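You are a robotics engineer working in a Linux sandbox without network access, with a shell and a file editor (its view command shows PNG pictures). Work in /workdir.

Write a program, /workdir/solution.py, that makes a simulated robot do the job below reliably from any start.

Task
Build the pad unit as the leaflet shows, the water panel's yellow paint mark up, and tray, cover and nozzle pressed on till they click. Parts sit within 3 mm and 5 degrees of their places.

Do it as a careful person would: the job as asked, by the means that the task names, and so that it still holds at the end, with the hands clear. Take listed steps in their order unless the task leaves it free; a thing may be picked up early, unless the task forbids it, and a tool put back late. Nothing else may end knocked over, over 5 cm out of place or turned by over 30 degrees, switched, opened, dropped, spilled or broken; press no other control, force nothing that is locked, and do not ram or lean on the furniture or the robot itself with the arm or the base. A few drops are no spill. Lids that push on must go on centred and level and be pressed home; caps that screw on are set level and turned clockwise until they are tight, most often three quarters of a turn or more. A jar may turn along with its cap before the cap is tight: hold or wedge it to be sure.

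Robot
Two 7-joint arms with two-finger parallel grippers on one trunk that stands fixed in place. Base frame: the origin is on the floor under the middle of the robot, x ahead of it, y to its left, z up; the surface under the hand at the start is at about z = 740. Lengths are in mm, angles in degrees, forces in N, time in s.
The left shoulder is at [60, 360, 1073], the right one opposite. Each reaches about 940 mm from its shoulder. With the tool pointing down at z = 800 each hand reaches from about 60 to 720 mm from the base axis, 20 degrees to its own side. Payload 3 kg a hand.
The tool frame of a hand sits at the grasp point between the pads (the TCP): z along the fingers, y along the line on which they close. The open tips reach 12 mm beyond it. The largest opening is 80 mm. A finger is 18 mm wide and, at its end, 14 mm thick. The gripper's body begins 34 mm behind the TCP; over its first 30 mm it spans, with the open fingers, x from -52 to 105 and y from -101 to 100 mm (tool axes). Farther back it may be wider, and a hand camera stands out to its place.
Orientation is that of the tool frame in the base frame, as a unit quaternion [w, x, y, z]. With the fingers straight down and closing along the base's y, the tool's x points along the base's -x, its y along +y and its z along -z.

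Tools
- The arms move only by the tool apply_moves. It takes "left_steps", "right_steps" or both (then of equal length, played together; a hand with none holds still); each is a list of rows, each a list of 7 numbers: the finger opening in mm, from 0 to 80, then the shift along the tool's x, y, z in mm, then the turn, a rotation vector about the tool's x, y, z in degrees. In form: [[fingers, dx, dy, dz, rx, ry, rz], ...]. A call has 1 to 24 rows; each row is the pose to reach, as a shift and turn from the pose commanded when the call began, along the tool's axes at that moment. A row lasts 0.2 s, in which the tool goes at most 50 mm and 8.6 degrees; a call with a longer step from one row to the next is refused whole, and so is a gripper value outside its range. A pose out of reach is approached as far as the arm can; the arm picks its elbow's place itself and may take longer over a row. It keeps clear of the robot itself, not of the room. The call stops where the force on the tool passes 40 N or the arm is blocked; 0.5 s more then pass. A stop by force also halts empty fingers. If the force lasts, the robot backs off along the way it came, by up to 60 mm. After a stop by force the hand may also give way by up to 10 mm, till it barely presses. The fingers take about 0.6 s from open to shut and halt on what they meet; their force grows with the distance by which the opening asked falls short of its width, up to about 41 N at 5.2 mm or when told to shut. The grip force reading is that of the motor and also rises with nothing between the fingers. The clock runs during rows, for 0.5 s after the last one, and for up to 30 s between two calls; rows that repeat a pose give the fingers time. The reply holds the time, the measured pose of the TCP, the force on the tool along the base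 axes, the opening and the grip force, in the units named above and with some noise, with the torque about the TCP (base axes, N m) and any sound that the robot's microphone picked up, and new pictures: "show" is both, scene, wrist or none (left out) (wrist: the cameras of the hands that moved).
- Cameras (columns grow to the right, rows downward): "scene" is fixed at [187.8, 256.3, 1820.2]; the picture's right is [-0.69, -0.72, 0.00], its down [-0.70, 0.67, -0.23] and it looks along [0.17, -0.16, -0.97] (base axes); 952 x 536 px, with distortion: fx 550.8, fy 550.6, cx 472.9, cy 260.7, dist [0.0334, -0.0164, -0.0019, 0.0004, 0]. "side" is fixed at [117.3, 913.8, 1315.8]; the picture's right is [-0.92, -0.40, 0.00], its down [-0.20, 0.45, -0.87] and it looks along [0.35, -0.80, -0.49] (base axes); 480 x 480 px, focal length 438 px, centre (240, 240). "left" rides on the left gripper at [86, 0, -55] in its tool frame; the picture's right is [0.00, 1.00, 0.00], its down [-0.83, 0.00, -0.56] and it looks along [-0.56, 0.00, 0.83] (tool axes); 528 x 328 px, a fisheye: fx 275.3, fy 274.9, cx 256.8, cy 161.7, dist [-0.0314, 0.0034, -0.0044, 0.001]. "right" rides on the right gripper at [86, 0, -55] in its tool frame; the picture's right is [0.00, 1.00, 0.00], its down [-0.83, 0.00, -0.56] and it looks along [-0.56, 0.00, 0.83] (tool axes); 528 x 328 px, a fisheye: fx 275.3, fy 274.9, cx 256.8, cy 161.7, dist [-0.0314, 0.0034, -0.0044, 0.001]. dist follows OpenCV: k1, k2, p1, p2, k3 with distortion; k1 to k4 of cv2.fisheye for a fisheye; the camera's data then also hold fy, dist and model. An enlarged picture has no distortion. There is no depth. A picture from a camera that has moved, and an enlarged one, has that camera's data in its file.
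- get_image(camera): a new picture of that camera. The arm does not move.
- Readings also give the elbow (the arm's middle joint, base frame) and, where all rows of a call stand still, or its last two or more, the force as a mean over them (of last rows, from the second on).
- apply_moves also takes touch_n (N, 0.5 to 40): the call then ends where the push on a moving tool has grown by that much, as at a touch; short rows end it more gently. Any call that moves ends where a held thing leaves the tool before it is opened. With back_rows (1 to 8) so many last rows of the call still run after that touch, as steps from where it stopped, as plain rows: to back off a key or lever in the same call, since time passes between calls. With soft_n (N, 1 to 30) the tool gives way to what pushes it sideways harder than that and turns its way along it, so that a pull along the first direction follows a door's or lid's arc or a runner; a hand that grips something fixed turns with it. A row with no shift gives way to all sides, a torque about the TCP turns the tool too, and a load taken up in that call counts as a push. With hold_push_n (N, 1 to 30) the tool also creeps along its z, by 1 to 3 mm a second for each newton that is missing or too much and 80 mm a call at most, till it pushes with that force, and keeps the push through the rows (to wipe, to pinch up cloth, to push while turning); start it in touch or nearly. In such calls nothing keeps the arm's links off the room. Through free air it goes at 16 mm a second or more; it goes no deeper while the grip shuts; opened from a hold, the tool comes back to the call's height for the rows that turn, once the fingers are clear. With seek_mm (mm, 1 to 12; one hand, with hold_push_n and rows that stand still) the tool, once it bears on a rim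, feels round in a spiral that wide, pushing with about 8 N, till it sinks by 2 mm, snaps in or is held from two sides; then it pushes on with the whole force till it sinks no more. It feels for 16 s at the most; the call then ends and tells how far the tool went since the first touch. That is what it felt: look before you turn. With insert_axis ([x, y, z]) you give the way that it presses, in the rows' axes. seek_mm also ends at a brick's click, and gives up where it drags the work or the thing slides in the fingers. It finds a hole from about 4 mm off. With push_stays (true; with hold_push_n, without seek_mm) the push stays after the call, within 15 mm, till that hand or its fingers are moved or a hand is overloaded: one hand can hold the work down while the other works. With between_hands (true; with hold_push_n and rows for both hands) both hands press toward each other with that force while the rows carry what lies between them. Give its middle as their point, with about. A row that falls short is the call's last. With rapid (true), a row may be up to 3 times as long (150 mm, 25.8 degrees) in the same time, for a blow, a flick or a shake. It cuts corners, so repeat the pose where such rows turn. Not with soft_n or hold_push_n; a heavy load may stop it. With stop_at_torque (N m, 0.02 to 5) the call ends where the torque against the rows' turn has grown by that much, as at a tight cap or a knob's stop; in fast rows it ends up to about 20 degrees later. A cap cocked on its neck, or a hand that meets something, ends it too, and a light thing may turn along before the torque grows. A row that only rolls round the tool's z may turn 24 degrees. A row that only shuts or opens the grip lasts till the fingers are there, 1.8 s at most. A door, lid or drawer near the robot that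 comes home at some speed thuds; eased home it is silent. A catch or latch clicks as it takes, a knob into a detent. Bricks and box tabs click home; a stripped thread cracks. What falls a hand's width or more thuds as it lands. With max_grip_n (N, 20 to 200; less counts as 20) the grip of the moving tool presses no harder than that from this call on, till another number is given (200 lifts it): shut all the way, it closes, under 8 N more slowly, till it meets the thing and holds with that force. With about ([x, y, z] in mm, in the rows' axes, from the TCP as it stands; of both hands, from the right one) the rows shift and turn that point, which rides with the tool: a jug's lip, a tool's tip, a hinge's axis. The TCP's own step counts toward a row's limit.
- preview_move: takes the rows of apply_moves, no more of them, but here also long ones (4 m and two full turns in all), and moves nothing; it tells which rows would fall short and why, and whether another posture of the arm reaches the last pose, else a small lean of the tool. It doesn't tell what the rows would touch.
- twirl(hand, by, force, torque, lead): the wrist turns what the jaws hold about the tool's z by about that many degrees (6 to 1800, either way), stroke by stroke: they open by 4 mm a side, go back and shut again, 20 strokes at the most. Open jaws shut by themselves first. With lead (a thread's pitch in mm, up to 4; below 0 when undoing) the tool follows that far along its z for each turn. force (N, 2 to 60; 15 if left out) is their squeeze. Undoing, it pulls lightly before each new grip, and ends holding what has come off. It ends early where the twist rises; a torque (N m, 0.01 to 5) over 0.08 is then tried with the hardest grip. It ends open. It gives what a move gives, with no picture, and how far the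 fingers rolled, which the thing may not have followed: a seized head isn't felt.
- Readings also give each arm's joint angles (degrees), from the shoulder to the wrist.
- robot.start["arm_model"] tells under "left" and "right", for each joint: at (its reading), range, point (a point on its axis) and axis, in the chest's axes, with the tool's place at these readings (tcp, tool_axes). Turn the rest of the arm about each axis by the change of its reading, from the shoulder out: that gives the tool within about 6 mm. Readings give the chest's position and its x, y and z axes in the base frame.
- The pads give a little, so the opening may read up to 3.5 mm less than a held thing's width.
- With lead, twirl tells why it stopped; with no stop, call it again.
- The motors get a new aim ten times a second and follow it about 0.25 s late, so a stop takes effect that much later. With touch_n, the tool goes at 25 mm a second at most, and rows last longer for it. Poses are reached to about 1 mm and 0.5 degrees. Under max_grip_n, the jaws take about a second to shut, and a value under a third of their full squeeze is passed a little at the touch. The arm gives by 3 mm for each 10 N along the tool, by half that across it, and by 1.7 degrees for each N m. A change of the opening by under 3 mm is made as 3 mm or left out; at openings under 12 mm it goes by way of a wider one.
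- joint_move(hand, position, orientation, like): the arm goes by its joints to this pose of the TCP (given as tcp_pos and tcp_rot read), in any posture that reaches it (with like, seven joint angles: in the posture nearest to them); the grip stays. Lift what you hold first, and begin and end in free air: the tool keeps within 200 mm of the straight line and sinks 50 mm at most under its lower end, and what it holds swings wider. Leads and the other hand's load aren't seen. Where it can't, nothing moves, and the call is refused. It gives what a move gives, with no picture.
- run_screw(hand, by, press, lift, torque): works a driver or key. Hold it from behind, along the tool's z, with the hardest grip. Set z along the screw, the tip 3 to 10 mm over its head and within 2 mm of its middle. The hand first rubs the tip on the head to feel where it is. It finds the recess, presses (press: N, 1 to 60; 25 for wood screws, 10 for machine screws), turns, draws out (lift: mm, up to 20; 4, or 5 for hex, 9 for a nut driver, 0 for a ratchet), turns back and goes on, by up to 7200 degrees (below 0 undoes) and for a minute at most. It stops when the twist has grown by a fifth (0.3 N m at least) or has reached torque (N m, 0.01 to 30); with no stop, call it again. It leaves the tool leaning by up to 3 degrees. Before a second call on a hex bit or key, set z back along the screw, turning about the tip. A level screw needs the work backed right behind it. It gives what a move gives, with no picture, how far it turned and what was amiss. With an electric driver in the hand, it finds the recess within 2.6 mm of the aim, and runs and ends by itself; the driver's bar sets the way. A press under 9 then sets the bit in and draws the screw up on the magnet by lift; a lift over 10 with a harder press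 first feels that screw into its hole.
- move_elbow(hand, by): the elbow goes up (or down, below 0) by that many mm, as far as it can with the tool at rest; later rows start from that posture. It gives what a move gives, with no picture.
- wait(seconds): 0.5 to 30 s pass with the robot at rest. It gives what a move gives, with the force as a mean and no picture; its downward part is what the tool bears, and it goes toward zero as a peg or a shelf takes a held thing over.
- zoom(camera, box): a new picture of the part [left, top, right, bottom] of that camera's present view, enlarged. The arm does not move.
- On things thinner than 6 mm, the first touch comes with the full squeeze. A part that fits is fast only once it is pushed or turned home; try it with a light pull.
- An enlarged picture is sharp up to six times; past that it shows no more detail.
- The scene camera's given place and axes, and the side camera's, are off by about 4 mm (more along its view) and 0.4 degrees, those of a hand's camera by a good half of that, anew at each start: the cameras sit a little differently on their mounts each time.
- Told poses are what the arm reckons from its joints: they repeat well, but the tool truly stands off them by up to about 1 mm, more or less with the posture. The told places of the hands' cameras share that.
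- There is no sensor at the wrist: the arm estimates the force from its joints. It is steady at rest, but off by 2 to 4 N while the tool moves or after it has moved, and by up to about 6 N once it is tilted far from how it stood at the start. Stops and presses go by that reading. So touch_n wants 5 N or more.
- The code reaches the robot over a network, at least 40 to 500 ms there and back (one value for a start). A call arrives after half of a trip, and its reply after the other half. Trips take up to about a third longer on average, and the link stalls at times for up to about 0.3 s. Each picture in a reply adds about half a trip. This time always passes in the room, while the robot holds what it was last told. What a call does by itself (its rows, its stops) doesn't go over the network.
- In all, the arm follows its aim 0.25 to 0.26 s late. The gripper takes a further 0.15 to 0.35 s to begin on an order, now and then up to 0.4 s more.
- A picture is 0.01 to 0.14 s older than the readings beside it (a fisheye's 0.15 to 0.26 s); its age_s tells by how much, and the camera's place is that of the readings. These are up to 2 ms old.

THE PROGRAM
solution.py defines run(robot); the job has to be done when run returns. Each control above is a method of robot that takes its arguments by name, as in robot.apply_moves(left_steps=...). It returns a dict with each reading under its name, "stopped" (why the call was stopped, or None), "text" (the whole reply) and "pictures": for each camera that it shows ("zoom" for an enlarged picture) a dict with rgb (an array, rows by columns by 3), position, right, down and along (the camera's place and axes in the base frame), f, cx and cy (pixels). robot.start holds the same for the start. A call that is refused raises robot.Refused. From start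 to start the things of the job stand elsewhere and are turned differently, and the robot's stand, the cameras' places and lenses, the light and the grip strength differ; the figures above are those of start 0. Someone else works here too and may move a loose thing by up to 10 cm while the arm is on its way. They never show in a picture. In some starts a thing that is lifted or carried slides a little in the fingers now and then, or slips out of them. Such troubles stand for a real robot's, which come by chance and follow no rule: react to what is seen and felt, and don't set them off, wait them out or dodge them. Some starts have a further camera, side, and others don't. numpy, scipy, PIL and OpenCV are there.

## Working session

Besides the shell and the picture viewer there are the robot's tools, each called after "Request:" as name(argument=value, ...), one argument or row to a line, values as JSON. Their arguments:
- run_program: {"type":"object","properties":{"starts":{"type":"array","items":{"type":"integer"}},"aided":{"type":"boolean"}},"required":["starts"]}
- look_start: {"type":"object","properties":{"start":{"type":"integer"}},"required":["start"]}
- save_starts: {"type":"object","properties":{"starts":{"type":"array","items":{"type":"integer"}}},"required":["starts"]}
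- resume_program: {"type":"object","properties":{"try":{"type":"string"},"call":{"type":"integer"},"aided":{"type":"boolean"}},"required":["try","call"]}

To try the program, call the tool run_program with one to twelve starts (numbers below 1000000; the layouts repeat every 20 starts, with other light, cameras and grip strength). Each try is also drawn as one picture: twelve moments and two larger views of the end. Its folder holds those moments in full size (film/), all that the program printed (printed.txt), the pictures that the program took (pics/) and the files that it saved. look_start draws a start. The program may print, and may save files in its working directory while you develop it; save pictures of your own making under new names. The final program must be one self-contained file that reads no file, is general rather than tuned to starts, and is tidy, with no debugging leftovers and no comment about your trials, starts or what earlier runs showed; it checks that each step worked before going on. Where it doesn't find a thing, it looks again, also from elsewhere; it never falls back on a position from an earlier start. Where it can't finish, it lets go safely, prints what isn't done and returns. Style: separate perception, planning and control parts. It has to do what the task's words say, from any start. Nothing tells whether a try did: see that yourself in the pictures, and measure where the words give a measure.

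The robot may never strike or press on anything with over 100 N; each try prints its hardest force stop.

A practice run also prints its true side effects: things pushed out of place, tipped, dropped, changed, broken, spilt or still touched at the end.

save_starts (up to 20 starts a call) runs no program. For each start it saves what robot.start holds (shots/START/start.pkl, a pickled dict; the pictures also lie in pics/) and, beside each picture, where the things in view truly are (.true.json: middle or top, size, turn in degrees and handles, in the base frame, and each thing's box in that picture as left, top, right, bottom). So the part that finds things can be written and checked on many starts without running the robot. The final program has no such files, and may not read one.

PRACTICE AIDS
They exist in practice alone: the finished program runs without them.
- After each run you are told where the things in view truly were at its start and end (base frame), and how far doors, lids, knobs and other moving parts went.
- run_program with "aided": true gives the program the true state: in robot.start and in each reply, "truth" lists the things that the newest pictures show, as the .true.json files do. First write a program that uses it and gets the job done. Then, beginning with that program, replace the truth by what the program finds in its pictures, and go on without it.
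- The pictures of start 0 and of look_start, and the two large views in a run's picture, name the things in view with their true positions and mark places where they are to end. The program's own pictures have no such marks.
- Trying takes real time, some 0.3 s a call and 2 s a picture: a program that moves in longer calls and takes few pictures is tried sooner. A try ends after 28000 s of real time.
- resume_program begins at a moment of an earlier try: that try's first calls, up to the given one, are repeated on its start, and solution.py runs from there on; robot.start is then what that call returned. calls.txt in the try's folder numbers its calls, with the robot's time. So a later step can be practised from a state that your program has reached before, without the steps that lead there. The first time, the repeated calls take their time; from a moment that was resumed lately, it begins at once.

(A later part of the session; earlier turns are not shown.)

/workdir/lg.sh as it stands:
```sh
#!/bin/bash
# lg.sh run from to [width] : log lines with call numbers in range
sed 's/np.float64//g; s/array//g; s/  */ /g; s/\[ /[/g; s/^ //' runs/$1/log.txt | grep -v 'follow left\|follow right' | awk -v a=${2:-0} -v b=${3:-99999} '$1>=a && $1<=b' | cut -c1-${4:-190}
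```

```bash
cd /workdir && cat src/70_job.py
```

```text
# ==================================================================================================
# The job
# ==================================================================================================

ATTEMPTS = 8          # at each part
HAND_OVER = 112.0     # how far above its seat the panel changes hands
AWKWARD = 11.0        # the cost of a plan from which on the part is first moved to a better place
TOUCH, PRESS = 8.0, 30.0
CAMERAS = (*SIDES, "scene")
MISHAPS = (Trouble, ValueError, LookupError)      # the last two come of a picture with too little in it


class Job:
    def __init__(self, robot):
        self.world = World()
        self.link = Link(robot, self.world)
        self.hands = [Hand(self.link, self.world, name) for name in SIDES]
        self.planner = Planner(self.world, self.hands)
        self.eyes = Eyes(self.link, self.world, self.hands)
        self.plan = None         # by which the part in hand was picked up
        self.source = None       # where it lay
        self.failures = 0        # at putting it in with this grip
        self.corrections = 0     # how often it has been taken up again to set it better
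        self.dropped = False

    @property
    def holder(self):
        return next((hand for hand in self.hands if hand.load), None)

    # ---- Moving about ----

    def go(self, hand, posture):
        """Takes an arm to a posture, by another route if the robot does not follow the first."""
        snags = []
        while len(snags) < 3:
            snag = hand.follow(self.planner.route(hand, posture, snags))
            if snag is None:
                return
            snags.append(snag)
        raise Refusal(f"the {hand.name} arm did not get where it was sent")

    def travel(self, hand, tool, near=None):
        """Takes the hand through free air to a tool pose, in a posture near the given one."""
        q, margin = self.planner.postures(hand.arm, tool[None]) if near is None else hand.arm.solve(tool[None], near)
        if margin[0] < 0:
            raise Trouble(f"the {hand.name} hand cannot reach there")
        if apart(hand.pose, tool)[0] > 4 or np.abs(hand.joints - q[0]).max() > 30:
            self.go(hand, q[0])

    def travel_to_any(self, hand, postures):
        """Takes the hand to the first of these postures that it can get to. Tells whether it did."""
        for q in postures[:4]:
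            with suppress(Refusal):
                self.go(hand, q)
                return True
        return False

    def withdraw(self, hand):
        target = self.planner.way_out(hand)
        if target is not None:
            hand.line(target)

    def park(self, hand):
        self.travel(hand, shift(400, 540 * hand.side, 1200) @ DOWN)
        hand.set_fingers(80)

    def park_both(self):
        """Parks the hands, the one that is farther over on its own side first."""
        for hand in sorted(self.hands, key=lambda hand: -hand.side * hand.pose[1, 3]):
            self.park(hand)

    # ---- Finding the parts ----

    def lookouts(self):
        """Yields cameras that look at the board: the scene camera, then a hand's from place after place."""
        self.park_both()
        yield "scene"
        for x, y in ((-60, -200), (-60, 200), (60, -300), (60, 300), (-100, 0), (120, 0)):
            spot = apply(self.world.board if BASE in self.world else shift(500, 0, BOARD_TOP), (x, y, 0))
            hand = self.hands[int(spot[1] < 0)]
            self.park(self.planner.other(hand))
            views = self.planner.viewpoints(hand, spot, (330, 400, 480), (65, 85), lambda view: view[2, 2] * 20)
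            if self.travel_to_any(hand, views):
                yield hand.name

    def get_ready(self):
        for hand in self.hands:
            hand.line(shift(z=max(0, 1150 - hand.aim[2, 3])) @ hand.aim, 0.5)
        self.park_both()
        for hand in self.hands:
            self.eyes.calibrate(hand)
        if not any(map(self.eyes.find_base, self.lookouts())):
            raise Trouble("the base was not found")
        self.eyes.survey("scene", ORDER)
        self.eyes.register()
        self.eyes.look_behind_board()

    def search(self, wanted):
        """Looks for all loose parts, and goes on looking for those whose place is not known."""
        missing = [part for part in ORDER if part not in self.world.mounted]
        for camera in self.lookouts():
            self.eyes.survey(camera, missing)
            missing = [part for part in missing if part not in self.world]
            if not missing:
                break
        if wanted in missing:
            raise Trouble(f"the {wanted.name} was not found")

    # ---- Picking up and putting down ----

    def stays_put(self, hand, part, tolerance):
        """Looks at a part that the hand is about to grasp. Tells whether it is where it was, as far as can be seen."""
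        before = self.world[part]
        if len(self.eyes.in_sight(hand.name, part)) < 8:
            log('out of sight')  #D
            return True
        if self.eyes.survey(hand.name, [part]):
            self.eyes.disbelieve(part)
            raise Trouble(f"the {part.name} is no longer where it was")
        if len(self.planner.equal_turns(part)) > 8:
            self.world.local[part] = inv(self.world[BASE]) @ pose(self.world[part][:3, 3], before[:3, :3])
        corners = part.solids.corners
        moved = np.linalg.norm(apply(self.world[part], corners) - apply(before, corners), axis=1).max()
        log('moved by %.1f' % moved)  #D
        return moved < tolerance

    def approach(self, hand, tool, opening):
        hand.set_fingers(opening)
        hand.line(tool @ shift(z=-45))
        if hand.feel([tool], TOUCH) and hand.feel([tool], 1.5 * TOUCH):
            raise Trouble("the fingers met something on the way to a part")

    def get_to(self, part, plan):
        """Brings the open fingers to a part. Leaves it, and tells so, if it has been moved meanwhile."""
        hand = plan.hand
        stance, opening = plan.grasp.stance(True)
        self.planner.tried.append(self.world[part] @ stance)
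        self.park(self.planner.other(hand))
        hand.set_fingers(80)
        self.travel(hand, self.world[part] @ stance @ shift(z=-BACK_OFF), plan.pick)
        if not self.stays_put(hand, part, 8):
            return False
        self.approach(hand, self.world[part] @ stance, opening)
        if not self.stays_put(hand, part, 4):
            self.withdraw(hand)
            return False
        hand.line(self.world[part] @ stance)
        return True

    def lay_hold(self, part, plan):
        """Grips a part. Tells whether it was still there."""
        if not self.get_to(part, plan):
            return False
        self.plan, self.failures, self.dropped = plan, 0, False
        plan.hand.grip(part, plan.grasp)
        return True

    def pick(self, part, plan):
        """Picks a part up from the board. Tells whether it was still there to be picked."""
        hand = plan.hand
        if not self.lay_hold(part, plan):
            return False
        self.source = self.world[part]
        hand.line(shift(z=10) @ hand.aim)
        hand.line(hand.aim @ shift(z=10 - BACK_OFF))
        self.eyes.inspect([hand.name], part, hand.grasp.slip, hand.pose, in_unit=False)
        return True

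    def let_go(self, hand):
        hand.release()
        hand.line(hand.aim @ shift(z=-BACK_OFF))

    def put_down(self, hand, place, near=None):
        part = hand.load
        self.travel(hand, shift(z=60) @ place @ inv(hand.held), near)
        self.eyes.inspect([hand.name], part, hand.grasp.slip, hand.pose, in_unit=False)
        hand.line(shift(z=12) @ place @ inv(hand.held))
        hand.feel([shift(z=-20) @ hand.aim], 6, 2)
        self.let_go(hand)
        self.world.suppose(part, place, flat(2, 2) + REST_ERROR)

    def set_upright(self, part):
        """Tips a part that lies on its side back upright."""
        grasps, arc = righting(part, self.world[part])
        plan = self.planner.reach(part, grasps, self.hands, False, arc[-1])
        dev_plan('upright', part, plan)  #D
        if not plan:
            raise Trouble(f"there is no room to set the {part.name} upright")
        if self.get_to(part, plan):
            plan.hand.feel([step @ plan.hand.aim for step in arc], 1.5 * TOUCH)
            plan.hand.line(shift(z=BACK_OFF) @ plan.hand.aim)
            self.world.forget(part)
            self.search(part)

    def take(self, part):
        """Picks a part up in a grasp that serves to mount it, after moving it to a better place if need be."""
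        moves = 0
        for _ in range(6):
            if part.rim and not part.lies_as_usual(self.world[part]):
                self.set_upright(part)
                continue
            stop = HAND_OVER if part.second_grasps else 0
            seats = [shift(z=stop) @ self.world.seat(part) @ turn(Z, angle) for angle in part.turns]
            lift = part.depth - stop + HOVER
            plan, aside = self.planner.transfer(part, part.grasps, seats, lift), None
            dev_plan('plan', part, plan)  #D
            if part.spare_grasps and (not plan or (plan.cost > AWKWARD and not moves)):
                places = self.planner.free_places(part, seats, lift)
                aside = places and self.planner.transfer(part, part.spare_grasps, places, 60)
                dev_plan('aside', part, aside)  #D
            if aside and (not plan or aside.cost < plan.cost - 1):
                if self.pick(part, aside):
                    self.put_down(aside.hand, aside.target, aside.place)
                    self.stays_put(aside.hand, part, 0)
                    moves += 1
            elif not plan:
                self.eyes.disbelieve(part)
                raise Trouble(f"there is no room to grasp the {part.name}")
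            elif self.pick(part, plan):
                return
        raise Trouble(f"the {part.name} could not be picked up")

    # ---- Mounting ----

    def holding(self, hand, height, deviation=pose()):
        """The tool's pose that holds the load at this height over its seat."""
        part = hand.load
        seat = (between(*self.world.places(part), 0.5) if hand.grasp.second
                else nearest_turn(part, self.world.seat(part), self.plan.target))
        return shift(z=height) @ seat @ deviation @ inv(hand.held)

    def post_watch(self, hand, height):
        """Takes the other hand to where its camera best shows how the load, at this height, stands to the unit."""
        part, helper = hand.load, self.planner.other(hand)
        now = self.world.feet_offsets(part)[:, 2].mean()
        down = shift(z=-min(now, 200))
        swept = hand.solids().at(down) + hand.solids().at(shift(*-BACK_OFF * hand.pose[:3, 2]) @ down)
        mouth = apply(self.world.seat(part), (0, 0, part.depth + part.foot[2]))
        doubt = self.eyes.judge_of_views(hand, helper, now - height)
        helper.set_fingers(80)
        views = self.planner.viewpoints(helper, mouth, np.array([150, 210, 290]) + 0.7 * part.foot[1], (8, 28, 48, 65),
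                                        lambda view: 12 * doubt(view), swept)
        self.travel_to_any(helper, views)

    def watch(self, hand):
        """Looks at how the load stands to the unit."""
        if not self.eyes.inspect(CAMERAS, hand.load, hand.grasp.slip, hand.pose):
            raise Trouble(f"the {hand.load.name} cannot be seen in the {hand.name} hand")
        dev_state(self, hand.load)  #D

    def line_up(self, hand, height):
        """Lowers the load to this height over its seat, and sees to it that it is in line there."""
        for _ in range(3):
            now = max(self.world.feet_offsets(hand.load)[:, 2].mean(), height)
            if hand.feel([self.holding(hand, now), self.holding(hand, height)], TOUCH):
                raise Trouble(f"the {hand.load.name} met something on its way down")
            self.watch(hand)
            if np.less(apart(hand.aim, self.holding(hand, height)), (2, 1)).all():
                return
        raise Trouble(f"the {hand.load.name} could not be lined up")

    def thread(self, hand):
        """Enters a load that is held by one end, and sees to it that both ends have gone in."""
        part = hand.load
        path = [self.holding(hand, part.depth, step) for step in threading(part, hand.grasp)]
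        if hand.feel(path, TOUCH):
            raise Trouble(f"the {part.name} met something as it went in")
        self.watch(hand)
        if self.world.feet_offsets(part)[:, 2].max() > part.depth - 7:
            raise Trouble(f"an end of the {part.name} has not gone in")

    def hand_over(self, hand):
        """Lets the other hand take the load, which stands in the unit, by its upper edge."""
        part, helper = hand.load, self.planner.other(hand)
        self.line_up(hand, HAND_OVER)
        plan = self.planner.reach(part, part.second_grasps, [helper], True, shift(z=-HAND_OVER))
        dev_plan('second', part, plan)  #D
        if not plan:
            raise Trouble(f"the {part.name} cannot be handed over")
        self.travel(helper, self.world[part] @ plan.grasp.tool @ shift(z=-BACK_OFF), plan.pick)
        self.watch(hand)
        self.approach(helper, self.world[part] @ plan.grasp.tool, plan.grasp.opening)
        helper.grip(part, plan.grasp)
        self.let_go(hand)

    def is_down(self, part):
        """Tells whether a part is on its seat, or so near it that it only needs pressing home."""
        limit = min(12 if part.clicks else 7, part.depth - 3)
        return self.link.clicked or self.world.feet_offsets(part)[:, 2].max() < limit

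    def lower(self, hand):
        """Lowers the load onto its seat, and presses it home if it is to click."""
        part = hand.load
        now = self.world.feet_offsets(part)[:, 2].mean()
        self.link.clicked = False
        hand.feel([self.holding(hand, now)] * 2 + [self.holding(hand, -9)], TOUCH, 2)
        log('down', np.round(self.world.feet_offsets(part).mean(0), 1), self.link.clicked, hand._reading('wrist_force'))  #D
        if part.clicks and not self.link.clicked and self.is_down(part):
            hand.feel([shift(z=-30) @ hand.aim], PRESS, 1.26)
            log('press', np.round(self.world.feet_offsets(part).mean(0), 1), self.link.clicked, hand._reading('wrist_force'))  #D
        if not self.link.clicked:
            self.watch(hand)
        if not self.is_down(part):
            raise Trouble(f"the {part.name} has not gone down to its seat")

    def insert(self):
        """Takes the part in hand into the unit and lets go of it there."""
        hand = self.holder
        part = hand.load
        if not hand.grasp.second:
            self.travel(hand, self.holding(hand, part.depth + HOVER), self.plan.place)
            self.eyes.inspect([hand.name], part, hand.grasp.slip, hand.pose)
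            self.post_watch(hand, part.depth + 5)
            self.watch(hand)
            self.line_up(hand, part.depth + 5)
            if abs(hand.grasp.tool[1, 3]) > 100:
                self.thread(hand)
            elif part.depth > 30:
                self.line_up(hand, part.depth - 15)
            if part.second_grasps:
                self.hand_over(hand)
                hand = self.holder
        if hand.grasp.second:
            self.post_watch(hand, 15)
            self.watch(hand)
            self.line_up(hand, 15)
        self.lower(hand)
        self.let_go(hand)

    def look_over(self, part):
        """Looks at a part that has been left in the unit, if need be from elsewhere. Tells whether it is there."""
        needed, motion = (GOOD_SUPPORT, spread((4, 4, 10), 3)) if self.dropped else (LEAST_SUPPORT, spread(1.2, 0.5))
        for hand in (None, *self.hands):
            if hand:
                self.park(self.planner.other(hand))
                middle = part.solids.at(self.world[part]).middle[:3, 3]
                views = self.planner.viewpoints(hand, middle, (250, 350), (28, 48, 65), lambda view: 5 * view[2, 2])
                self.travel_to_any(hand, views)
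            if self.eyes.inspect(CAMERAS, part, motion, self.world[part]) >= needed or self.link.clicked:
                return True
        return False

    def gauge_panel(self):
        """Looks at the panel from straight above its middle, since from there its ragged ends mislead alike."""
        seat = self.world.seat(PANEL)
        top = apply(seat, (0, 0, -PANEL.foot[2]))
        for hand in sorted(self.hands, key=lambda hand: np.linalg.norm(hand.pose[:3, 3] - top)):
            self.park(self.planner.other(hand))
            hand.set_fingers(80)
            views = self.planner.viewpoints(hand, top, (230,), (89,), lambda view: 8 * abs(view[:3, 0] @ seat[:3, 0]))
            if self.travel_to_any(hand, views) and self.eyes.gauge_panel(hand.name):
                return

    def sits_well(self, part):
        if part is PANEL and self.is_down(part):
            self.gauge_panel()
        log('miss', part.name, '%.1f' % self.world.miss(part))  #D
        return self.is_down(part) and self.world.miss(part) < part.tolerance + 0.5 * self.corrections

    def press_home(self, part):
        """Presses on a part with the fingertips."""
        plan = self.planner.reach(part, part.pushes, self.hands, False)
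        dev_plan('push', part, plan)  #D
        if plan:
            hand, tool = plan.hand, self.world[part] @ plan.grasp.tool
            self.park(self.planner.other(hand))
            self.travel(hand, tool @ shift(z=-BACK_OFF), plan.pick)
            hand.set_fingers(plan.grasp.opening)
            hand.line(shift(z=15) @ tool)
            hand.feel([shift(z=-25) @ tool], PRESS + 5, 1.1)
            log('pushed', np.round(twist(inv(tool) @ hand.pose), 1), self.link.clicked, hand._reading('wrist_force'))  #D
            hand.line(shift(z=BACK_OFF / 2) @ tool)

    def take_again(self, part):
        """Lays hold of a part that stands in the unit."""
        self.corrections += 1
        plan = self.planner.reach(part, part.second_grasps or part.grasps, self.hands, False)
        dev_plan('again', part, plan)  #D
        if plan:
            self.lay_hold(part, replace(plan, target=self.world[part], place=plan.pick))

    def mount(self, part):
        """Does what is still to be done for a part to sit in its place."""
        if not self.holder and not self.world.over_seat(part):
            self.search(part)
            self.take(part)
        if self.holder:
            self.insert()
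        if not self.look_over(part):
            self.world.forget(part)
            raise Trouble(f"the {part.name} is not in the unit")
        dev_state(self, part, 'FINAL', self.link.clicked)  #D
        if part.clicks and not self.link.clicked and self.is_down(part):
            self.press_home(part)
        if not (self.link.clicked if part.clicks else self.sits_well(part)):
            self.take_again(part)
            raise Trouble(f"the {part.name} did not {'click' if part.clicks else 'sit well'}")
        self.world.note_mounted(part)

    # ---- Getting over trouble ----

    def get_clear(self):
        """Takes the hands away from what they are near, and a load out of the unit."""
        if self.holder and self.link.clicked and self.world.over_seat(self.holder.load):
            self.let_go(self.holder)
        holder = self.holder
        for hand in self.hands:
            if hand is not holder:
                self.withdraw(hand)
        if holder and self.world.over_seat(holder.load):
            with suppress(Refusal):
                self.park(self.planner.other(holder))
            height = 25 if holder.grasp.second else holder.load.depth + HOVER
            rise = height - self.world.feet_offsets(holder.load)[:, 2].min()
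            holder.line(shift(z=max(0, rise)) @ holder.aim, 0.15)
        elif holder:
            self.withdraw(holder)

    def put_back(self):
        """Sets down what a hand holds: where it came from, or in the unit if it already stands there."""
        hand = self.holder
        if hand and hand.grasp.second:
            hand.feel([shift(z=-2 * HAND_OVER) @ hand.aim], TOUCH, 2)
            self.let_go(hand)
        elif hand:
            self.park(self.planner.other(hand))
            self.put_down(hand, self.source)

    def recover(self, trouble):
        self.get_clear()
        if isinstance(trouble, Slip) and not self.holder:
            self.dropped = True
            self.park_both()
            if self.world.over_seat(trouble.part):
                self.world.suppose(trouble.part, self.world.nearest_seat(trouble.part), looseness(trouble.part))
            else:
                self.world.forget(trouble.part)
        self.failures += 1
        if self.failures >= 3:
            self.put_back()

    def persist(self, step, *arguments):
        """Does a step, and after any trouble gets the hands clear and does it again."""
        trouble = None
        for _ in range(ATTEMPTS):
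            try:
                if trouble:
                    self.recover(trouble)
                return step(*arguments)
            except MISHAPS as new_trouble:
                if not isinstance(new_trouble, Trouble): traceback.print_exc(file=LOG)  #D
                trouble = new_trouble
                print(f"Trouble: {trouble}.")
                log('TROUBLE', trouble)  #D
        raise trouble

    def run(self):
        try:
            self.persist(self.get_ready)
            for part in ORDER:
                self.corrections, self.link.clicked = 0, False
                self.persist(self.mount, part)
        except MISHAPS:
            print("Not mounted:", ", ".join(part.name for part in ORDER if part not in self.world.mounted))
            for step in (self.get_clear, self.put_back):
                with suppress(*MISHAPS):
                    step()
        else:
            print("The pad unit is built.")
        with suppress(*MISHAPS):
            self.persist(self.park_both)


def run(robot):
    Job(robot).run()
```

View /workdir/runs/035_start97/film.png

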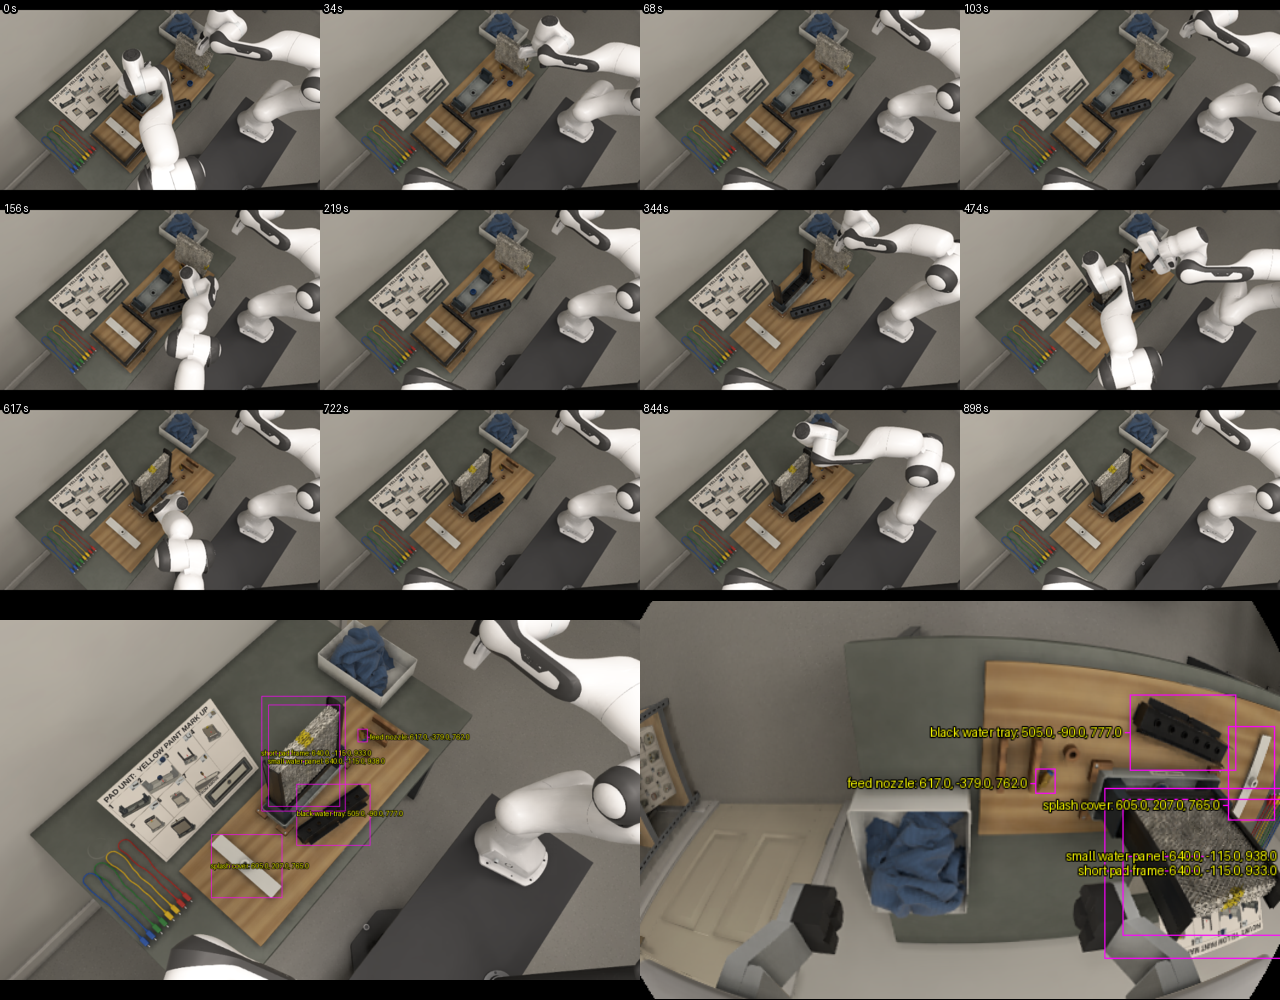

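```bash
cd /workdir && ls runs/035_start97 runs/035_start97/film runs/035_start90/film; ls runs/035_start97/pics | tail -12; ls runs/035_start90/pics | tail -8; grep -nE "TROUBLE" runs/035_start97/log.txt | cut -c1-200; ./lg.sh 035_start90 285 312 220 | head -80
```

```text
runs/035_start90/film:
00_0s.png
01_22s.png
02_46s.png
03_66s.png
04_90s.png
05_114s.png
06_148s.png
07_188s.png
08_235s.png
09_296s.png
10_372s.png
11_430s.png

runs/035_start97:
calls.txt
dev.pkl
film
film.png
log.txt
pics
printed.txt
solution.py

runs/035_start97/film:
00_0s.png
01_34s.png
02_68s.png
03_103s.png
04_156s.png
05_219s.png
06_344s.png
07_474s.png
08_617s.png
09_722s.png
10_844s.png
11_898s.png
697_zoom.json
697_zoom.png
698_zoom.json
698_zoom.png
699_zoom.json
699_zoom.png
700_zoom.json
700_zoom.png
701_zoom.json
701_zoom.png
702_scene.json
702_scene.png
386_zoom.json
386_zoom.png
387_zoom.json
387_zoom.png
388_zoom.json
388_zoom.png
389_scene.json
389_scene.png
51: 42    57 TROUBLE the strainer slipped out of the fingers
77: 72    91 TROUBLE the strainer is no longer where it was
226:372   532 TROUBLE the tray slipped out of the fingers
305:397   555 TROUBLE the tray is no longer where it was
511:479   672 TROUBLE the tray is no longer where it was
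555:499   704 TROUBLE the tray is no longer where it was
618:527   740 TROUBLE the tray is no longer where it was
736:565   783 TROUBLE the tray is no longer where it was
931:632   876 TROUBLE there is no room to set the tray upright
973:645   889 TROUBLE there is no room to set the tray upright
285 357 #62 follow 0.82:16*,0.82:13,0.82:7 r tray 0.82 d0.4/0.3 T-B[-0.7 0.4 -0.2] y-90.0 t0
285 357 ends tray 0.227 2.724
285 357 moved by 1.0
289 364 #63 follow 0.71:9*,0.71:2,0.75:-4 r tray 0.71 d0.1/0.1 T-B[-0.7 0.3 -0.1] y-90.0 t0
289 364 ends tray 0.307 3.031
289 364 moved by 0.2
291 368 grip right tray 70.2 32.0 [0.4 1.3 0. ]
295 374 #64 follow 0.75:2*,0.77:-4,0.79:-9 r tray 0.75 d0.7/0.8 T-B[-0.8 1. 0.1] y-90.0 t0
297 377 TEXT ['heard: thud', 'stopped (right hand): the held thing left the tool; the commanded pose is now the measured one']
298 379 TROUBLE the tray slipped out of the fingers
303 387 #65 follow 0.88:18*,0.88:10,0.88:4 s cover 0.88 d0.1/0.0 T-B[0. 0.3 -0.2] y0.0 t0
304 387 #66 follow 0.84:4*,0.85:-3,0.85:-8 s nozzle 0.84 d0.1/0.0 T-B[-0.7 -0.2 0.3] y-70.0 t90
306 387 #67 identify s tray 0.10 d1.7/0.1 T-B[-229.6 79.7 16.5] y-88.0 t76
306 387 in view 1.00 support -0.05
306 387 distinction 0.006
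306 387 #68 identify s tray 0.10 d1.7/0.1 T-B[-229.6 79.6 16.5] y-88.0 t76
306 387 in view 1.00 support -0.05
306 387 distinction 0.010
307 387 #69 identify s tray 0.22 d15.2/0.2 T-B[204.7 -71.2 16.6] y-88.0 t76
307 387 in view 1.00 support -0.00
307 387 distinction 0.085
307 387 #70 identify s tray 0.25 d15.2/0.2 T-B[204.7 -71.2 16.6] y-88.0 t76
307 387 in view 1.00 support 0.02
307 387 distinction 0.022
308 387 #71 identify s tray 0.31 d9.7/0.2 T-B[204.6 -85.1 16.6] y-88.0 t76
308 387 in view 1.00 support 0.09
308 387 distinction 0.073
308 387 #72 identify s tray 0.31 d9.8/0.2 T-B[204.7 -85.1 16.6] y-88.0 t76
308 387 in view 1.00 support 0.09
308 387 distinction 0.031
309 387 #73 identify s tray 0.08 d0.8/0.1 T-B[-223.2 35.3 13.1] y-88.0 t76
309 387 in view 1.00 support -0.14
309 387 distinction 0.005
309 387 #74 identify s tray 0.14 d3.6/0.1 T-B[-222.9 32.5 13.1] y-88.0 t76
309 387 in view 1.00 support -0.09
309 387 distinction 0.010
310 387 #75 identify s tray 0.09 d1.7/0.1 T-B[-222.8 70.5 13.1] y-88.0 t76
310 387 in view 1.00 support -0.13
310 387 distinction 0.004
310 387 #76 identify s tray 0.11 d3.9/0.1 T-B[-222.8 65.2 13.1] y-88.0 t76
310 387 in view 1.00 support -0.11
310 387 distinction 0.006
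311 387 #77 identify s tray 0.20 d6.7/1.1 T-B[-224.4 27.5 13.1] y-88.0 t76
311 387 in view 1.00 support 0.17
311 387 distinction 0.015
311 387 #78 identify s tray 0.15 d3.4/1.0 T-B[-224.6 35.2 13.1] y-88.0 t76
311 387 in view 1.00 support 0.12
311 387 distinction 0.005
311 387 views right 100 [([-17, 30, 398], -20.0, -19.1), ([-21, 36, 478], -20.0, -19.1), ([-7, 41, 478], -20.0, -19.0)]
```

```bash
cd /workdir && sed -n 205,320p runs/035_start97/log.txt | grep -v "in view\|distinction" | cut -c1-170; cat dev/sf.py | head -40
```

```text
349   493 #84 track lll frame 0.76 d0.4/0.0 T-B[-0.6  0.7 -0.3] y-90.0 t0; base 0.79 d0.6/0.0 T-B[ 0.6  0.5 -0.5] y-90.0 t0
349   493 gauge [   0.67 -123.35] [  0.07 123.8 ]
349   493 gauged  T-B[ 0.   0.4 -0.5] y-90.0 t0  T-B[-0.6  0.7 -0.3] y-90.0 t0
349   493 miss panel 0.6
351   500 follow left 2 6.9s 97.0 want [-28 -32   0 131   0  81 -28] off 0.3
353   501 #85 follow 0.85:5*,0.85:4,0.85:-0 s cover 0.85 d1.3/0.1 T-B[ 1.3  0.4 -0.3] y0.0 t0
354   501 #86 follow 0.75:13*,0.74:6,0.77:-1 s tray 0.75 d0.5/0.0 T-B[ 0.2  0.1 -0.9] y-122.0 t0
354   501    ends tray 0.226 1.584
355   501 #87 follow 0.84:4*,0.84:-1,0.84:-7 s nozzle 0.84 d0.3/0.0 T-B[ 0.2 -0.9 -0.5] y-120.0 t90
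355   501 plan tray ('right', '4.0', array([   0.,  -20.,    1.,  127., -127.,    0.]), 80, array([ 32.,   7.,   0., 142.,   1.,  32., -27.]), array([ 639., -115., 1090.]
357   508 follow right 3 6.5s 59.0 want [ 32   7   0 142   1  32 -27] off 3.5
359   509 #88 follow 0.79:16*,0.80:10,0.79:5 r tray 0.79 d0.4/0.1 T-B[-0. -0. -1.] y-122.0 t0
359   509    ends tray 0.194 1.778
359   509 moved by 0.5
363   516 #89 follow 0.73:7*,0.73:1,0.73:-6 r tray 0.73 d0.2/0.0 T-B[-0.1  0.1 -0.9] y-122.0 t0
363   516    ends tray 0.123 1.901
363   516 moved by 0.3
365   520 grip right tray 70.0 38.4 [-1.3  0.4 -0.3]
369   526 #90 follow 0.80:5*,0.80:-2,0.80:-9 r tray 0.80 d0.3/0.5 T-B[ 0.4  0.5 -0.4] y-122.0 t0
371   530 TEXT ['heard: thud', 'stopped (right hand): the held thing left the tool; the commanded pose is now the measured one']
371   530 aim reset right joint_move [-2.8  1.9  3.5  0.1 -0.5  0.9]
372   532 TROUBLE the tray slipped out of the fingers
375   538 follow right 2 4.2s 55.0 want [-28 -32   0 131   0  81 -28] off 0.2
377   540 #91 follow 0.86:17*,0.86:9,0.86:3 s cover 0.86 d0.0/0.0 T-B[ 0.6  0.9 -0.4] y0.0 t0
378   540 #92 follow 0.84:6*,0.84:-1,0.84:-7 s nozzle 0.84 d0.1/0.0 T-B[-0.1 -1.2 -0.5] y-120.0 t90
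380   540 #93 identify s tray 0.52 d8.5/0.2 T-B[ 10.1 -10.    0.5] y-103.0 t180
380   540 #94 identify s tray 0.51 d8.6/0.2 T-B[ 10.  -10.1   0.5] y-103.0 t180
381   540 #95 identify s tray 0.32 d4.1/0.8 T-B[-11.1 -31.3   0.5] y-103.0 t180
381   540 #96 identify s tray 0.39 d7.4/2.2 T-B[ -4.6 -27.4   0.4] y-103.0 t180
382   540 #97 identify s tray 0.30 d8.7/2.7 T-B[-81.  -99.    0.6] y-103.0 t180
382   540 #98 identify s tray 0.32 d0.9/1.0 T-B[-73.7 -93.1   0.5] y-103.0 t180
383   540 #99 identify s tray 0.55 d5.5/0.5 T-B[ 2.4 -5.  -3. ] y-103.0 t180
383   540 #100 identify s tray 0.64 d11.4/0.3 T-B[-3.5 -4.1 -2.9] y-103.0 t180
384   540 #101 identify s tray 0.42 d6.4/3.3 T-B[-2.4 -4.3 -2.9] y-103.0 t180
384   540 #102 identify s tray 0.48 d2.1/0.6 T-B[ 1.7 -5.8 -2.8] y-103.0 t180
385   540 #103 identify s tray 0.34 d23.2/3.2 T-B[-19.3 -18.8  -2.9] y-103.0 t180
385   540 #104 identify s tray 0.31 d9.5/0.2 T-B[ -8.  -35.   -2.9] y-103.0 t180
385   540 upright tray ('left', '3.9', array([  33.,    0.,   16., -127.,   -0.,  127.]), 44, array([ 45.,  24.,   0., 116., -16.,  29.,  46.]), None)
388   554 follow left 3 14.2s 74.0 want [ 45  24   0 116 -16  29  46] off 0.4
390   555 #105 follow 0.00:0,0.00:-3,0.43:-24 NONE l tray 0.24 d1.7/0.4 T-B[-2.  -3.6 -2.7] y-103.0 t180
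392   555 #106 identify l tray 0.30 d1.0/0.5 T-B[1.4 3.  0.3] y-103.0 t180
392   555 #107 identify l tray 0.32 d1.0/0.4 T-B[1.4 3.  0.3] y-103.0 t180
393   555 #108 identify l tray 0.31 d10.8/2.6 T-B[-27.7 -31.9   0.5] y-103.0 t180
393   555 #109 identify l tray 0.32 d14.4/0.4 T-B[-31.3 -29.7   0.6] y-103.0 t180
394   555 #110 identify l tray 0.37 d7.8/4.0 T-B[-87.4 -84.6   0.7] y-103.0 t180
394   555 #111 identify l tray 0.37 d9.1/2.2 T-B[-91.  -86.7   0.5] y-103.0 t180
395   555 #112 identify l tray 0.43 d5.6/0.5 T-B[ 4.6 -9.1 -2.7] y-103.0 t180
395   555 #113 identify l tray 0.45 d2.9/0.5 T-B[ 7.  -1.4 -2.9] y-103.0 t180
396   555 #114 identify l tray 0.47 d4.9/0.7 T-B[ 1.5  0.3 -2.8] y-103.0 t180
396   555 #115 identify l tray 0.44 d4.8/0.7 T-B[ 1.5  0.1 -2.8] y-103.0 t180
397   555 #116 identify l tray 0.30 d12.4/1.4 T-B[-22.3  -9.   -2.9] y-103.0 t180
397   555 #117 identify l tray 0.30 d17.4/0.4 T-B[-31.6 -17.2  -2.9] y-103.0 t180
397   555 TROUBLE the tray is no longer where it was
400   569 follow left 3 13.5s 74.0 want [-28 -32   0 131   0  81 -28] off 0.2
402   570 #118 follow 0.86:17*,0.87:9,0.86:3 s cover 0.86 d0.0/0.0 T-B[ 0.5  1.  -0.4] y0.0 t0
403   570 #119 follow 0.84:6*,0.84:-1,0.84:-7 s nozzle 0.84 d0.0/0.0 T-B[-0.2 -1.2 -0.5] y-120.0 t90
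405   570 #120 identify s tray 0.57 d8.3/0.3 T-B[10.1 -9.7  0.4] y-103.0 t180
405   570 #121 identify s tray 0.58 d8.4/0.3 T-B[10.1 -9.7  0.4] y-103.0 t180
406   570 #122 identify s tray 0.30 d9.1/2.0 T-B[-13.7 -33.8   0.6] y-103.0 t180
406   570 #123 identify s tray 0.37 d19.1/1.9 T-B[-23.9 -28.2   0.4] y-103.0 t180
# sf.py run fit[:pic,pic] ... [-c cols] [-k scale] [-r refit] [-g gamma]
exec(open('/workdir/dev/rp.py').read())
import argparse; A=argparse.ArgumentParser(); A.add_argument('run'); A.add_argument('fits',nargs='+'); A.add_argument('-c',type=int,default=2); A.add_argument('-k',type=float,default=1.); A.add_argument('-r',action='store_true'); A.add_argument('-p',action='store_true'); A.add_argument('-n',action='store_true'); A.add_argument('-g',type=float,default=.7); a=A.parse_args()
ims=[]
for spec in a.fits:
    i,_,sel=spec.partition(':'); W,T,pics,parts=load_fit(a.run,int(i))
    if a.r:
        R=fit(W,pics,parts) if run_data(a.run)['fits'][int(i)].get('motion') is None else follow(W,pics,parts[0],parts[1:],*(run_data(a.run)['fits'][int(i)][k] for k in('motion','frame')),0.42); T,sup=R.world,R.support; print(i,{p.name:(round(float(v),2),twist(inv(W[p])@T[p])) for p,v in sup.items()})
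    for j,p in enumerate(pics):
        if not sel or str(j) in sel.split(','):
            im=overlay(p,W if a.p else T,[] if a.n else parts,a.k*528/max(p.size)*(1.4 if p.camera=='scene' else 1),a.g); ims.append(label(im,f'#{i}:{j} {p.camera} n{p.n} f{p.f:.0f}'))
sheet(ims,a.c)
```

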